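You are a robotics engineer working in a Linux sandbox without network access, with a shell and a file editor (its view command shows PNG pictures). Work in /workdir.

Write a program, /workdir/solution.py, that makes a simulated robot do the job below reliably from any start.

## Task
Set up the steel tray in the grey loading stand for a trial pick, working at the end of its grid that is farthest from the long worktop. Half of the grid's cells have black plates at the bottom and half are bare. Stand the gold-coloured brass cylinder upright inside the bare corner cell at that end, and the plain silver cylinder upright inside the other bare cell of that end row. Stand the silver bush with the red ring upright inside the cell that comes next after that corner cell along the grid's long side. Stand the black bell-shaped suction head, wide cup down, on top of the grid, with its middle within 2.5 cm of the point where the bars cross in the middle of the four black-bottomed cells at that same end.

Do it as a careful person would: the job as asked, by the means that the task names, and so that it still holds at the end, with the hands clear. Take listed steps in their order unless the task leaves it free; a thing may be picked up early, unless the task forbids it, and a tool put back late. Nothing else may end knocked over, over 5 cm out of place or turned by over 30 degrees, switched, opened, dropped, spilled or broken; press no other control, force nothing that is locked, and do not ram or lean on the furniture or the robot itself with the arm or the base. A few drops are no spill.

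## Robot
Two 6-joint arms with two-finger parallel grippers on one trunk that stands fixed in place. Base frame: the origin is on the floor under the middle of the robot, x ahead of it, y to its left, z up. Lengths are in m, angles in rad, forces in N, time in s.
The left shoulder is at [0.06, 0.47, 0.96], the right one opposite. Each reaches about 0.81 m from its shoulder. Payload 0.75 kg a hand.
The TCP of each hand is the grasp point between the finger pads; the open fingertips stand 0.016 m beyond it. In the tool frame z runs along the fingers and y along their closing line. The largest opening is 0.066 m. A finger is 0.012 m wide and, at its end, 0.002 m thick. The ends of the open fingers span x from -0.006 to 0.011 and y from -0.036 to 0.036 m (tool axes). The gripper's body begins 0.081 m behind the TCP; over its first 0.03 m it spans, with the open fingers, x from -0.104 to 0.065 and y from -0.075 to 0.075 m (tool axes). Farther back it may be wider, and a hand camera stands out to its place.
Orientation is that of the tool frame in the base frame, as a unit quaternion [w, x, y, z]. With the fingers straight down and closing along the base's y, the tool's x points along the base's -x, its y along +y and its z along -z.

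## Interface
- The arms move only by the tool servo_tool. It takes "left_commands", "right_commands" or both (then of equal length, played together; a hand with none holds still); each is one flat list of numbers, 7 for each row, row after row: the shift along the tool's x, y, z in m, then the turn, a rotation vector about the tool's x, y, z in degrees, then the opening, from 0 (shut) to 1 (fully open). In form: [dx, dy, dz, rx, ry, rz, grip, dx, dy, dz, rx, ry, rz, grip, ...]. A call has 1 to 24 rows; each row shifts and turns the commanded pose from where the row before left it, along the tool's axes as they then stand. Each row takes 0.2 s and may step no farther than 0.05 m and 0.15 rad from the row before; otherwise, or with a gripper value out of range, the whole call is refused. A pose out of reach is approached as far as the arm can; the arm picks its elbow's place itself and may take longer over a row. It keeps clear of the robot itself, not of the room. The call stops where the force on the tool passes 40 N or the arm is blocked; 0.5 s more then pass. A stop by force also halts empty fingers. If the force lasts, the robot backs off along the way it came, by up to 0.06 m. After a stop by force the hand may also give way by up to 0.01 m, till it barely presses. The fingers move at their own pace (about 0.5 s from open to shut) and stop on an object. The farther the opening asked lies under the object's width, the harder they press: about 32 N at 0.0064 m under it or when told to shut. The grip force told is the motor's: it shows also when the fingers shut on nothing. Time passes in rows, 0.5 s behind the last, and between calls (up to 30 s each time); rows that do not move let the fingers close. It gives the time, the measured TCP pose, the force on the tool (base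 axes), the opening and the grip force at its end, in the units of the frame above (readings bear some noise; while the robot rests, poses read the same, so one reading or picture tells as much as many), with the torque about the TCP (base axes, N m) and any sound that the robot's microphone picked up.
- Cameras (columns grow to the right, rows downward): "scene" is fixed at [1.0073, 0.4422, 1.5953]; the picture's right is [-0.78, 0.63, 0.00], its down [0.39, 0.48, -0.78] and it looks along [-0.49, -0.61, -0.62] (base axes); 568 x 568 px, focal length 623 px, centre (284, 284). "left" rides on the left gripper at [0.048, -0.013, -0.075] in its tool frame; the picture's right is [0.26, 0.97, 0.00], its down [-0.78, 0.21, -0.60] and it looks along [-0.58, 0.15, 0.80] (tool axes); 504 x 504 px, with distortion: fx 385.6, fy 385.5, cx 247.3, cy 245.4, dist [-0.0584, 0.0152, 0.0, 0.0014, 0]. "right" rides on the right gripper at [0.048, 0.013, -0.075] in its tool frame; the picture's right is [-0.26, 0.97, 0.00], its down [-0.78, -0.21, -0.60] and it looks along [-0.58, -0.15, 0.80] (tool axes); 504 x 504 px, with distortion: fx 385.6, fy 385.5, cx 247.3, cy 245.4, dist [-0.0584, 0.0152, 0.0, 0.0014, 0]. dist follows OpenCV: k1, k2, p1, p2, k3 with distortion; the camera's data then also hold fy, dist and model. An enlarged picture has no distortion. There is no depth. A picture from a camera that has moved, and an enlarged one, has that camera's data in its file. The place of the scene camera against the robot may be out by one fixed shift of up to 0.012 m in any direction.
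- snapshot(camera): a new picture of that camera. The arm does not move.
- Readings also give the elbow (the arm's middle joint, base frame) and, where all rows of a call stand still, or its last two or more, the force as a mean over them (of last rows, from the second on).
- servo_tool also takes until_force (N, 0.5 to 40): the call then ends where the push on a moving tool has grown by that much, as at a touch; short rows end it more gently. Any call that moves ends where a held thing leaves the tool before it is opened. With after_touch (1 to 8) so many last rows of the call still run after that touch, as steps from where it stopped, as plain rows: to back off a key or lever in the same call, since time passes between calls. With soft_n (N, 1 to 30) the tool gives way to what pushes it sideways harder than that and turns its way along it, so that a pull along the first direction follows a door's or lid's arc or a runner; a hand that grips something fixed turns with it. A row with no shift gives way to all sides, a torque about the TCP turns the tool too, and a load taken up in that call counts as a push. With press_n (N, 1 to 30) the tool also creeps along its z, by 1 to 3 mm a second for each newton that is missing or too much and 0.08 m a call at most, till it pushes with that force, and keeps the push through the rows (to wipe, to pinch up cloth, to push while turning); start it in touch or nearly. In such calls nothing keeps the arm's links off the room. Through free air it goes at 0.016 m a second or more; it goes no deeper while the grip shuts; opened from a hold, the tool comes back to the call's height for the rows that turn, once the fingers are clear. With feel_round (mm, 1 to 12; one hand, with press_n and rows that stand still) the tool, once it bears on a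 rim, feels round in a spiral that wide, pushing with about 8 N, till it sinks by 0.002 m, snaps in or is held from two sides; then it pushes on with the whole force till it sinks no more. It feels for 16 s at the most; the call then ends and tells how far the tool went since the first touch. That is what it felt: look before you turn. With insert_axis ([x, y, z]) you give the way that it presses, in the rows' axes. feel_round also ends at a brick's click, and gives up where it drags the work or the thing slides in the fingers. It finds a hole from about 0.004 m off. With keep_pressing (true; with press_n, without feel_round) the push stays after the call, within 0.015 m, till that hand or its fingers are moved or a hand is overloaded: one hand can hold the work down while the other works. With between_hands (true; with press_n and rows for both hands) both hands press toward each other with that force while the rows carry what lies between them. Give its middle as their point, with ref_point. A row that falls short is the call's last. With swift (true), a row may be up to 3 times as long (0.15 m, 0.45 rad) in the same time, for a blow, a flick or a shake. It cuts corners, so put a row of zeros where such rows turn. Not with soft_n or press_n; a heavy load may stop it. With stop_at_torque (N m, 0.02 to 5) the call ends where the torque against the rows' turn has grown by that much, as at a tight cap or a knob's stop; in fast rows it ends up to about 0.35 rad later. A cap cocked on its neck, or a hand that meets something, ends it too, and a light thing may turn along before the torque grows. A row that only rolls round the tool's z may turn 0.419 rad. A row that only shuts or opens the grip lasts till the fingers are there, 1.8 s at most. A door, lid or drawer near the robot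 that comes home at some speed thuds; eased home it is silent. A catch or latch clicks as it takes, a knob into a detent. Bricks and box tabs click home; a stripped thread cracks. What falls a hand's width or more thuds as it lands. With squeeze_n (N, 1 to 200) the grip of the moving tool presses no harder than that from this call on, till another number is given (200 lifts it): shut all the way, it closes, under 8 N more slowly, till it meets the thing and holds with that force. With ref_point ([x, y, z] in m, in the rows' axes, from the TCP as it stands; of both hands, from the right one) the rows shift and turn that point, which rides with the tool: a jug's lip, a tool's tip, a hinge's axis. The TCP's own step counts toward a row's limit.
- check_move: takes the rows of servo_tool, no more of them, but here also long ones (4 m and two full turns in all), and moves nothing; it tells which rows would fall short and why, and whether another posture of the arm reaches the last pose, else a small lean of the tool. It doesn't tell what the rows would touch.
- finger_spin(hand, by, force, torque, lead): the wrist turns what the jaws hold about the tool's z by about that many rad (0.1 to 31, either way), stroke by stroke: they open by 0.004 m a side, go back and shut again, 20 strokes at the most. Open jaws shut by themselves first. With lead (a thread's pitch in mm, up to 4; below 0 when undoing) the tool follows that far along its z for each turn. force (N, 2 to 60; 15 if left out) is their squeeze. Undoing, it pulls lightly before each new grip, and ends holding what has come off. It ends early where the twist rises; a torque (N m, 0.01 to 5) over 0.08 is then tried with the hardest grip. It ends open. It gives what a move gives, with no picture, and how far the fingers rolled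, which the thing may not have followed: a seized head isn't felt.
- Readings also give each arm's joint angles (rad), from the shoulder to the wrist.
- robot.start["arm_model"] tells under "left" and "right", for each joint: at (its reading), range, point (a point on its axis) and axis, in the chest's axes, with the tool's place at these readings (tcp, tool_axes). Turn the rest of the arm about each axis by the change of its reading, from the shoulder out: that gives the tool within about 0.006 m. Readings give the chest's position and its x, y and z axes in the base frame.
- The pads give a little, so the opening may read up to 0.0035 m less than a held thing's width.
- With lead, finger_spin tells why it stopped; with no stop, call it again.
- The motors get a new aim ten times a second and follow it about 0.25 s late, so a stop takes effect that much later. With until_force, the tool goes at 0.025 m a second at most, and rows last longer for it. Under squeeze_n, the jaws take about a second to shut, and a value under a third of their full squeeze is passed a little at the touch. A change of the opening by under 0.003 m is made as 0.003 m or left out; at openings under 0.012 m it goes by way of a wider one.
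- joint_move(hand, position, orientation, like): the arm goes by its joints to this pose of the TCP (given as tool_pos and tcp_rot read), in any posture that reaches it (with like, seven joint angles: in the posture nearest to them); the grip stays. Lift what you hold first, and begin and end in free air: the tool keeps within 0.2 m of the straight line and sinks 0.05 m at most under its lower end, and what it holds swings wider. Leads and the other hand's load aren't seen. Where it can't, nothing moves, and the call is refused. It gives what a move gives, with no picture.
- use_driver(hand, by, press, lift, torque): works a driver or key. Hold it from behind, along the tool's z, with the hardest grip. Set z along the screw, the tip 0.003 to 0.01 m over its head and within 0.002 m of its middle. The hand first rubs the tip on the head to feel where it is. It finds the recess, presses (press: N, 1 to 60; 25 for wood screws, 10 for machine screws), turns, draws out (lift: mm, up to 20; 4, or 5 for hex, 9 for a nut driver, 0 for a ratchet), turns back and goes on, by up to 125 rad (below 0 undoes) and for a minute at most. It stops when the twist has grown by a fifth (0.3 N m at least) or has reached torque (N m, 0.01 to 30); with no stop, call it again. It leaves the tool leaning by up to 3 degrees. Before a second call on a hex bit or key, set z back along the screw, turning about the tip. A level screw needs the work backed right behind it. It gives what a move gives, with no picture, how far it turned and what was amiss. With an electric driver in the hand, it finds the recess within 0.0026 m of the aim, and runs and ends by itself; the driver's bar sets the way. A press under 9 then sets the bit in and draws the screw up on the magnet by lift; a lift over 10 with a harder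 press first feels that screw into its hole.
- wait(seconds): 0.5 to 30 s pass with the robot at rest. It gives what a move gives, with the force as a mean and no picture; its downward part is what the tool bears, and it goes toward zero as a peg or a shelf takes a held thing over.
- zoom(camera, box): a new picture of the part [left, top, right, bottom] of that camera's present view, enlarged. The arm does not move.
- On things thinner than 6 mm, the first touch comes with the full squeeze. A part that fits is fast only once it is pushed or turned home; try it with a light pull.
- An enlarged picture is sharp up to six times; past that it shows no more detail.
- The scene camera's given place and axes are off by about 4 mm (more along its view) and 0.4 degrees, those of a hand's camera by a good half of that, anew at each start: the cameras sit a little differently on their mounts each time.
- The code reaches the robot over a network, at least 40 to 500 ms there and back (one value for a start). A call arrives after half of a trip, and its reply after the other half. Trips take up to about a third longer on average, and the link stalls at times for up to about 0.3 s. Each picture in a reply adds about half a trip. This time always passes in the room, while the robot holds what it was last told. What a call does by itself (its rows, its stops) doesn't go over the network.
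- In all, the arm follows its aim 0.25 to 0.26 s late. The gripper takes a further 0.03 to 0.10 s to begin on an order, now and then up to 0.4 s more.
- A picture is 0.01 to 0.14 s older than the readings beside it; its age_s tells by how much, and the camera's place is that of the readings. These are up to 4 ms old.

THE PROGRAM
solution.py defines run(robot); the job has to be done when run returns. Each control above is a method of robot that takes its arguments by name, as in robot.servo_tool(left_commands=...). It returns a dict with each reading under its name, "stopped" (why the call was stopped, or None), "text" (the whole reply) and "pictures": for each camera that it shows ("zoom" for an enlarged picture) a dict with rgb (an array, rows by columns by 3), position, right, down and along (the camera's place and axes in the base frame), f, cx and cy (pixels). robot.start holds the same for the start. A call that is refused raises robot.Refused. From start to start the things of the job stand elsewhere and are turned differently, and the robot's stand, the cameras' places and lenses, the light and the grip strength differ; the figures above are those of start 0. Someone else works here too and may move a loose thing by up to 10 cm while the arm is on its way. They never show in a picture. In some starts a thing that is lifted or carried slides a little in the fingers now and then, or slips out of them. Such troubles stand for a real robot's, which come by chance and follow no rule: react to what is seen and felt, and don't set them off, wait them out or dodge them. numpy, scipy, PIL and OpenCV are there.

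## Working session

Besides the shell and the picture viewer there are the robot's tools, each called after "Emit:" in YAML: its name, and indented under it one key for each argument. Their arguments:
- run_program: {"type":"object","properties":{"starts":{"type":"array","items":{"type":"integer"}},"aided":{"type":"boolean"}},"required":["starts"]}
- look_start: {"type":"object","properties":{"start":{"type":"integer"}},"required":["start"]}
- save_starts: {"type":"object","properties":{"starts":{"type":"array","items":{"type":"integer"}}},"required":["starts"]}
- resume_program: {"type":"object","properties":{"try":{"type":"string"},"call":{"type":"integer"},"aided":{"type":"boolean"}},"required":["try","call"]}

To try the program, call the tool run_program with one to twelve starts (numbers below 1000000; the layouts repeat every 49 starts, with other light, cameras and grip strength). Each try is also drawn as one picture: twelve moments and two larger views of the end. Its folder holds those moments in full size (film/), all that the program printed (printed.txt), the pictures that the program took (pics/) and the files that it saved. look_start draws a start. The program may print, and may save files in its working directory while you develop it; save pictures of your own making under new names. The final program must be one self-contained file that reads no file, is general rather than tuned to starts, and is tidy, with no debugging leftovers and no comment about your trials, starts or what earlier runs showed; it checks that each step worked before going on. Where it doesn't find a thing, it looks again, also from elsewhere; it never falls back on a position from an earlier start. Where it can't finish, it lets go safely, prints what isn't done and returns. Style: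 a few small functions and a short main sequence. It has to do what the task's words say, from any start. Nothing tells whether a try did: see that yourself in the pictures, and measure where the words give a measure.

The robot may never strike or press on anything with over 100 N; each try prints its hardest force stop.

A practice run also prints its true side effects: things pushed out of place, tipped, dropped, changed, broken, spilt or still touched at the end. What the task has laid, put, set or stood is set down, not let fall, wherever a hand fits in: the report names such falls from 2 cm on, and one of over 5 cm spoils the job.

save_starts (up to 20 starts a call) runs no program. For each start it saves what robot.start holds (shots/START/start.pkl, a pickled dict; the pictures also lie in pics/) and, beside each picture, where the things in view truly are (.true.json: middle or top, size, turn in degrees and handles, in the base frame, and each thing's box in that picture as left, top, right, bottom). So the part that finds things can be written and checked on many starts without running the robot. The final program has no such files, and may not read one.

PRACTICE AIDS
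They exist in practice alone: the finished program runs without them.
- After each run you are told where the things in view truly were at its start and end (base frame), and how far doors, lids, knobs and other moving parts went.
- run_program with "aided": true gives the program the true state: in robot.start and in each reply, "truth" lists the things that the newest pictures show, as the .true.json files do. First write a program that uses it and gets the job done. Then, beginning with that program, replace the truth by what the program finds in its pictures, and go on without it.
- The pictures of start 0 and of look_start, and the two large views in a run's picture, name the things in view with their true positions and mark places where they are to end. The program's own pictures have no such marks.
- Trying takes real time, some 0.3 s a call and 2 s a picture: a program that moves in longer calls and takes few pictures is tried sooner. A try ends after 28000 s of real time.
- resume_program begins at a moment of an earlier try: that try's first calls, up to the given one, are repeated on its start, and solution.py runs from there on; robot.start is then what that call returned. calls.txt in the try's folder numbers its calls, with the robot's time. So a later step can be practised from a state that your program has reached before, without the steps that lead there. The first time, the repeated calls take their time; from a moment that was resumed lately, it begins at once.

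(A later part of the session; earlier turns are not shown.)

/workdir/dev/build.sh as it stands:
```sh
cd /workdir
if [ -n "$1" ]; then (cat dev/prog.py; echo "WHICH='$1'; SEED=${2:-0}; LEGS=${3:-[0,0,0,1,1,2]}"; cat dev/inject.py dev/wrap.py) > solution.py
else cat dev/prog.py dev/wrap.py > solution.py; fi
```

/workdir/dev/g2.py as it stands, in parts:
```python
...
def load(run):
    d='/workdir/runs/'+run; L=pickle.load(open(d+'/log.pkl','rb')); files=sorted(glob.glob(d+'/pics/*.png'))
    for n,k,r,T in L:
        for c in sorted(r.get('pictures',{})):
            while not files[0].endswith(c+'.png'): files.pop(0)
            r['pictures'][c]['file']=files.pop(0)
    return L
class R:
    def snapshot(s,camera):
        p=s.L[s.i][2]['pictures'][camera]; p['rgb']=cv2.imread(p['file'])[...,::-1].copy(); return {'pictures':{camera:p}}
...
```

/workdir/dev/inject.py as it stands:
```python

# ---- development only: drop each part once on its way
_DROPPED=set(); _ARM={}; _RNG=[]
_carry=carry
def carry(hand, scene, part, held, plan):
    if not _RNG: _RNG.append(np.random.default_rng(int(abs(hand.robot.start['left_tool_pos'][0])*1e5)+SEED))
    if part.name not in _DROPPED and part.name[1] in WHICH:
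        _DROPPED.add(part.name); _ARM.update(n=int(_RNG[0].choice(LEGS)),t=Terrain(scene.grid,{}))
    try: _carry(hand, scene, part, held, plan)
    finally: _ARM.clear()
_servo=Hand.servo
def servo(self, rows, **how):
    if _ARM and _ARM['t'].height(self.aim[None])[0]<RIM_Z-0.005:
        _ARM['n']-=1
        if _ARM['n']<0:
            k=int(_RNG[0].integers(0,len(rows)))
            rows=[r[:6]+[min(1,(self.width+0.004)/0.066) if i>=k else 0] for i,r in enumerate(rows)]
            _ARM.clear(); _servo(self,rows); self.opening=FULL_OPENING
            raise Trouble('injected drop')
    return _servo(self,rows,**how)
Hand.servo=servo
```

View /workdir/runs/058_start202/film.png

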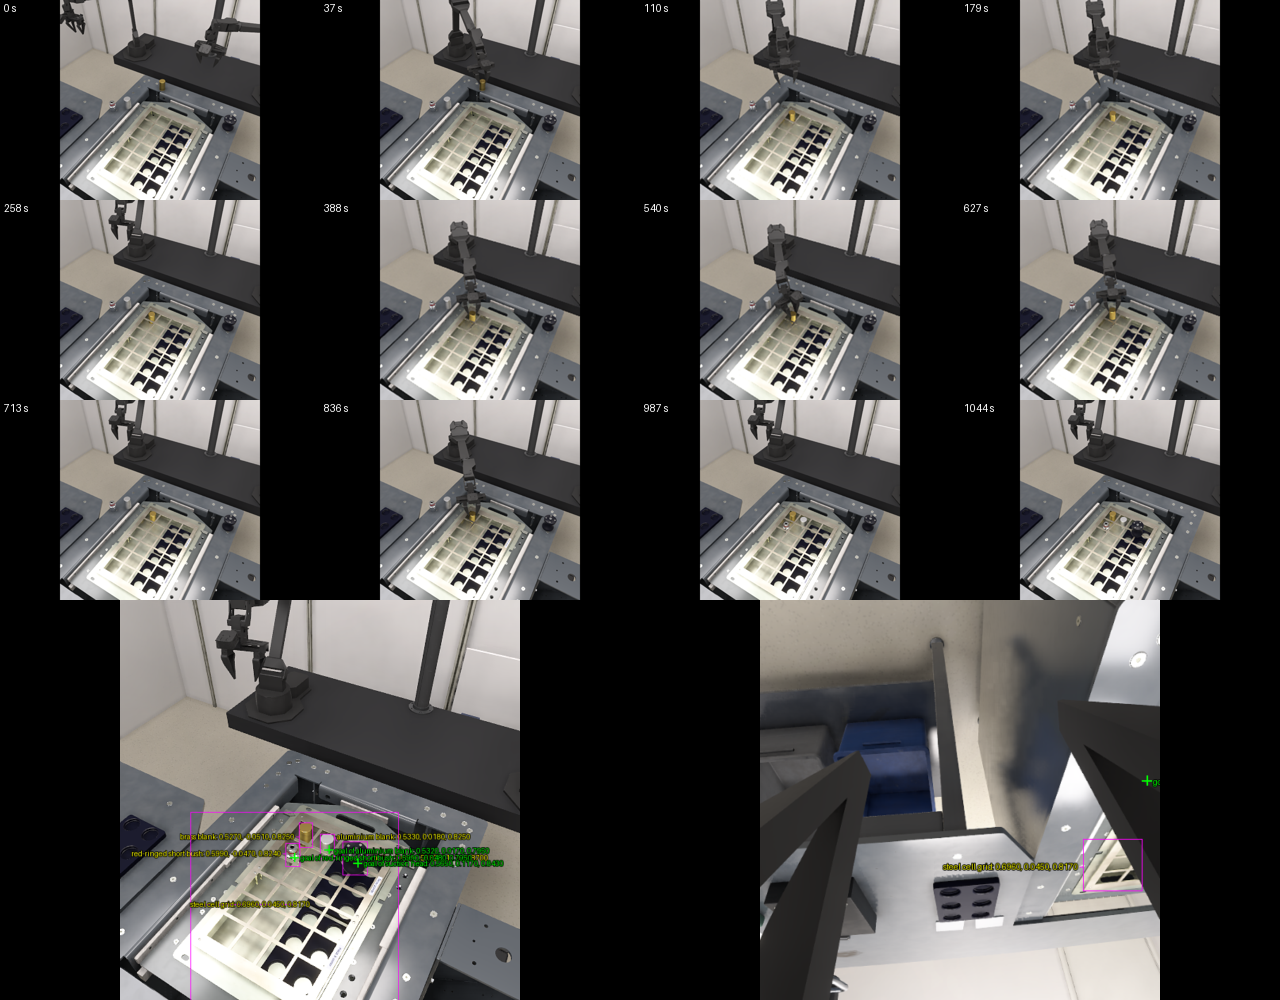

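```bash
cd /workdir && sh dev/build.sh && printf '\nPARTS=PARTS[:1]; TRIES=4\n' >> solution.py; sed -n 36,62p runs/058_start202/calls.txt | cut -d' ' -f1,2,4 | tr '\n' ';'
```

```text
36 48.9 servo_tool;37 50.3 servo_tool;38 51.3 servo_tool;39 52.7 servo_tool;40 54.1 servo_tool;41 55.5 servo_tool;42 57.0 servo_tool;43 57.1 snapshot;44 60.2 servo_tool;45 62.0 servo_tool;46 63.6 servo_tool;47 64.4 servo_tool;48 65.2 servo_tool;49 66.1 servo_tool;50 66.9 servo_tool;51 67.7 servo_tool;52 68.5 servo_tool;53 69.5 servo_tool;54 72.5 servo_tool;55 73.3 servo_tool;56 76.3 servo_tool;57 76.4 snapshot;58 76.9 zoom;59 78.6 zoom;60 79.5 zoom;61 80.5 zoom;62 86.3 zoom;
```

Emit:
run_program:
  starts: [202]
  aided: true

```text
start 202: the program ran to its end; ended at 77 s after 60 calls; force stops 0; side effects: none; picture: runs/059_start202/film.png
truly, at the start (base frame, m): red-ringed short bush middle [0.612, -0.244, 0.889], turned -103.0 degrees; second outer open grid cell top [0.599, -0.048, 0.795], turned 90.0 degrees; aluminium blank middle [0.555, -0.189, 0.89], turned 93.0 degrees; brass blank middle [0.336, -0.102, 0.89], turned 38.0 degrees; suction head middle [0.423, 0.318, 0.89], turned 65.0 degrees; steel cell grid middle [0.698, 0.048, 0.817], turned 90.0 degrees; vent button middle [0.423, 0.318, 0.922], slid to -0.0 (shut 0.0, open 0.003); black nest plate middle [0.599, 0.113, 0.8], turned 90.0 degrees
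truly, at the end (base frame, m): red-ringed short bush middle [0.612, -0.244, 0.889], turned -103.0 degrees; second outer open grid cell top [0.599, -0.048, 0.795], turned 90.0 degrees; aluminium blank middle [0.555, -0.189, 0.89], turned 93.0 degrees; brass blank middle [0.532, -0.047, 0.825], turned 29.0 degrees; suction head middle [0.423, 0.318, 0.89], turned 65.0 degrees; steel cell grid middle [0.698, 0.049, 0.817], turned 90.0 degrees; vent button middle [0.423, 0.318, 0.922], slid to -0.0 (shut 0.0, open 0.003)
truly, parts that move: vent button slides from 0 (shut) to 3 (open) mm: -0 at the start, -0 to -0 on the way, -0 at the end; sliding carrier plate slides from 0 (shut) to 240 (open) mm: 0 at the start, 0 to 0 on the way, 0 at the end
```

```bash
cd /workdir && cat > solution.py <<'EOF'
def run(robot):
    s=robot.start
    print(s.get('stopped'), {k:v for k,v in s.items() if k.startswith('right_') and 'angles' not in k and 'torque' not in k})
    print([(t['name'][:5],t['centre'],t.get('tilt')) for t in robot.snapshot(camera='scene').get('truth',[]) if t['name'][:5] in('brass','steel')])
EOF
sed -n 68,112p runs/058_start202/calls.txt | cut -d' ' -f1,2,4 | sed 's/servo_tool/m/; s/snapshot/S/' | tr '\n' ';'
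```

```text
68 109.1 m;69 109.9 m;70 110.0 S;71 113.0 zoom;72 114.1 m;73 114.9 m;74 115.0 S;75 126.0 m;76 127.7 m;77 127.8 S;78 129.8 m;79 129.9 S;80 131.9 m;81 132.7 m;82 133.5 m;83 134.3 m;84 135.8 m;85 135.9 S;86 136.7 S;87 137.1 zoom;88 138.1 zoom;89 139.0 zoom;90 140.2 zoom;91 141.2 S;92 144.8 m;93 145.8 m;94 146.8 m;95 147.8 m;96 148.8 m;97 149.8 m;98 150.8 m;99 151.6 m;100 151.7 S;101 155.0 m;102 155.8 m;103 156.7 m;104 157.5 m;105 158.3 m;106 159.1 m;107 159.9 m;108 160.7 m;109 163.5 m;110 164.4 m;111 167.5 m;112 167.6 S;
```

Emit:
resume_program:
  try: "058_start202"
  call: 45
  aided: true

```text
start 202: the program ran to its end; ended at 62 s after 1 calls; force stops 2, the hardest at 40 N; side effects: brass is still touched; picture: runs/060_start202/film.png
truly, at the start (base frame, m): red-ringed short bush middle [0.612, -0.244, 0.889], turned -103.0 degrees; second outer open grid cell top [0.599, -0.048, 0.795], turned 90.0 degrees; aluminium blank middle [0.555, -0.189, 0.89], turned 93.0 degrees; brass blank middle [0.336, -0.102, 0.89], turned 38.0 degrees; suction head middle [0.423, 0.318, 0.89], turned 65.0 degrees; steel cell grid middle [0.698, 0.048, 0.817], turned 90.0 degrees; vent button middle [0.423, 0.318, 0.922], slid to -0.0 (shut 0.0, open 0.003); black nest plate middle [0.599, 0.113, 0.8], turned 90.0 degrees
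truly, at the end (base frame, m): red-ringed short bush middle [0.612, -0.244, 0.889], turned -103.0 degrees; second outer open grid cell top [0.599, -0.048, 0.795], turned 90.0 degrees; aluminium blank middle [0.555, -0.189, 0.89], turned 93.0 degrees; brass blank middle [0.526, -0.055, 0.836], turned 30.0 degrees; first outer open grid cell top [0.532, -0.048, 0.795], turned 90.0 degrees; suction head middle [0.423, 0.318, 0.89], turned 65.0 degrees; steel cell grid middle [0.698, 0.048, 0.817], turned 90.0 degrees; black nest plate middle [0.599, 0.113, 0.8], turned 90.0 degrees; steel parts tray middle [0.699, 0.049, 0.812], turned 90.0 degrees; sliding carrier plate middle [0.72, 0.044, 0.826], slid to 0.0 (shut 0.0, open 0.24); vent button middle [0.423, 0.318, 0.922], slid to -0.0 (shut 0.0, open 0.003); black nest plate middle [0.796, 0.113, 0.8], turned 90.0 degrees
truly, parts that move: vent button slides from 0 (shut) to 3 (open) mm: -0 at the start, -0 to -0 on the way, -0 at the end; sliding carrier plate slides from 0 (shut) to 240 (open) mm: 0 at the start, 0 to 0 on the way, 0 at the end
stopped in row 4 (right hand): the force on the tool passed its limit at 40 N (the readings are from after the stop); the commanded pose is now the measured one {'right_tool_pos': [0.5265, -0.0457, 0.8695], 'right_tcp_rot': [0.182, -0.356, 0.915, 0.047], 'right_contact_force': [-11.3, -10.3, -4.0], 'right_gripper_width': 0.0343, 'right_grip_force': 31.7, 'right_elbow': [0.252, -0.2899, 1.1149]}
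[('brass', [0.526, -0.054, 0.837], 3), ('steel', [0.698, 0.048, 0.817], 0), ('steel', [0.699, 0.049, 0.812], 0)]
```

```bash
cd /workdir && sed -i "s/^    print(\[(t.*/    print(s['text'][:60],s['right_joint angles'])/" solution.py; cat > dev/pr.py <<'EOF'
import json,sys,pickle,numpy as np
from prog import *
st=pickle.load(open('/workdir/runs/059_start202/log.pkl','rb'))
for i in range(26,52):
    n,k,r,T=st[i]
    if n=='servo_tool': print(i,len(k['right_commands'])//7,np.round(r['right_tool_pos'],3),r['right_contact_force'],r['right_joint angles'][:4],T['brass blank']['centre'][2])
EOF
cd dev; python pr.py; grep "plan\|lean\|grid \[" ../runs/059_start202/log.txt | cut -c1-150
```

```text
26 2 [ 0.332 -0.092  0.93 ] [-2.9, -6.9, -11.1] [0.976, 0.213, 0.0, 1.787] 0.897
27 1 [ 0.331 -0.091  0.935] [-1.2, -2.7, -13.5] [0.977, 0.213, 0.0, 1.766] 0.902
28 1 [ 0.332 -0.091  0.938] [0.4, -0.9, -15.1] [0.977, 0.213, 0.0, 1.752] 0.906
30 2 [ 0.334 -0.086  0.941] [5.7, 8.5, -0.1] [0.977, 0.211, 0.0, 1.752] 0.908
31 1 [ 0.334 -0.087  0.94 ] [2.5, 2.0, -7.5] [0.977, 0.211, 0.0, 1.752] 0.908
32 1 [ 0.333 -0.089  0.94 ] [-3.2, -4.1, -12.6] [0.977, 0.211, 0.0, 1.751] 0.908
33 1 [ 0.333 -0.089  0.943] [-1.7, -0.9, -13.9] [0.977, 0.211, 0.0, 1.74] 0.91
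34 3 [ 0.323 -0.052  0.941] [-9.1, -15.6, -5.2] [1.033, 0.262, 0.0, 1.686] 0.908
35 4 [ 0.319 -0.001  0.939] [-9.6, -19.1, -7.4] [1.087, 0.391, 0.0, 1.497] 0.907
36 2 [0.34  0.012 0.938] [-11.2, -18.7, -7.3] [1.063, 0.464, 0.0, 1.384] 0.905
37 3 [ 0.385 -0.001  0.938] [-13.5, -20.6, -9.1] [0.983, 0.511, 0.0, 1.304] 0.906
38 4 [ 0.433 -0.014  0.938] [-15.8, -20.2, -7.6] [0.902, 0.578, 0.0, 1.19] 0.905
39 4 [ 0.48  -0.03   0.922] [-8.3, -9.0, -1.5] [0.826, 0.621, 0.0, 1.192] 0.888
40 4 [ 0.529 -0.038  0.918] [-24.6, -23.9, -9.1] [0.773, 0.841, 0.0, 0.775] 0.885
42 1 [ 0.531 -0.037  0.917] [4.1, 5.2, 2.1] [0.77, 0.848, 0.0, 0.766] 0.884
43 3 [ 0.529 -0.04   0.892] [10.4, 10.5, -0.1] [0.77, 0.852, 0.0, 0.84] 0.859
44 1 [ 0.529 -0.04   0.891] [7.1, 6.0, 0.0] [0.77, 0.852, 0.0, 0.845] 0.858
45 2 [ 0.529 -0.039  0.88 ] [7.0, 4.4, 1.7] [0.773, 0.853, 0.0, 0.88] 0.847
46 3 [ 0.528 -0.038  0.865] [4.4, 3.7, 1.9] [0.773, 0.866, 0.0, 0.908] 0.832
47 1 [ 0.528 -0.038  0.862] [4.8, 3.7, 1.8] [0.773, 0.869, 0.0, 0.911] 0.829
48 1 [ 0.529 -0.038  0.858] [5.8, 3.9, 4.3] [0.773, 0.874, 0.0, 0.915] 0.826
49 1 [ 0.53  -0.036  0.858] [10.9, 10.5, 7.2] [0.773, 0.874, 0.0, 0.916] 0.826
50 1 [ 0.53  -0.036  0.858] [-0.3, -2.0, 1.5] [0.773, 0.873, 0.0, 0.918] 0.826
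51 1 [ 0.53  -0.036  0.858] [6.6, 7.4, 2.6] [0.773, 0.874, 0.0, 0.918] 0.825
   4.5 #5 scene grid [0.7   0.048 0.834] 0.6108
  16.7 #11 grid [  8.1 -10.   -5.1] [-1.2  2.2  2. ] 0.6043 653
  16.7 #11 plan 0.5711 0.05 24 pick [ 0.25  0.3  -0.92] [-0.59 -0.7  -0.39] to [ 0.534 -0.051  0.795] [-0. -0.  1.] [ 0.31  0.26 -0.91]
  54.5 #42 grid [-0.4  0.3  1.6] [0.2 0.3 0.1] 0.4327 455
  54.5 #42 lean [ 2.4 -0.8 -0. ]
```

Emit:
resume_program:
  try: "058_start202"
  call: 44

```text
start 202: the program ran to its end; ended at 60 s after 0 calls; force stops 1, the hardest at 40 N; side effects: brass is still touched; picture: runs/061_start202/film.png
truly, at the start (base frame, m): red-ringed short bush middle [0.612, -0.244, 0.889], turned -103.0 degrees; second outer open grid cell top [0.599, -0.048, 0.795], turned 90.0 degrees; aluminium blank middle [0.555, -0.189, 0.89], turned 93.0 degrees; brass blank middle [0.336, -0.102, 0.89], turned 38.0 degrees; suction head middle [0.423, 0.318, 0.89], turned 65.0 degrees; steel cell grid middle [0.698, 0.048, 0.817], turned 90.0 degrees; vent button middle [0.423, 0.318, 0.922], slid to -0.0 (shut 0.0, open 0.003); black nest plate middle [0.599, 0.113, 0.8], turned 90.0 degrees
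truly, at the end (base frame, m): red-ringed short bush middle [0.612, -0.244, 0.889], turned -103.0 degrees; second outer open grid cell top [0.599, -0.048, 0.795], turned 90.0 degrees; aluminium blank middle [0.555, -0.189, 0.89], turned 93.0 degrees; brass blank middle [0.531, -0.049, 0.854], turned 30.0 degrees; first outer open grid cell top [0.532, -0.048, 0.795], turned 90.0 degrees; suction head middle [0.423, 0.318, 0.89], turned 65.0 degrees; steel cell grid middle [0.698, 0.048, 0.817], turned 90.0 degrees; black nest plate middle [0.599, 0.113, 0.8], turned 90.0 degrees; steel parts tray middle [0.699, 0.049, 0.812], turned 90.0 degrees; sliding carrier plate middle [0.72, 0.044, 0.826], slid to 0.0 (shut 0.0, open 0.24); vent button middle [0.423, 0.318, 0.922], slid to -0.0 (shut 0.0, open 0.003); black nest plate middle [0.796, 0.113, 0.8], turned 90.0 degrees
truly, parts that move: vent button slides from 0 (shut) to 3 (open) mm: -0 at the start, -0 to -0 on the way, -0 at the end; sliding carrier plate slides from 0 (shut) to 240 (open) mm: 0 at the start, 0 to 0 on the way, 0 at the end
stopped in row 1 (right hand): the force on the tool passed its limit at 40 N (the readings are from after the stop); the commanded pose is now the measured one {'right_tool_pos': [0.5301, -0.0414, 0.8856], 'right_tcp_rot': [0.189, -0.355, 0.914, 0.052], 'right_contact_force': [-8.9, -8.6, -4.0], 'right_gripper_width': 0.0343, 'right_grip_force': 31.7, 'right_elbow': [0.252, -0.2899, 1.1159]}
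time: 60.2
left_tool_pos: [0.2689, 0.4244, 1.0693]
left_tcp_ [0.754, 0.841, 0.0, 0.881, -0.052, 1.028, 0.031]
```

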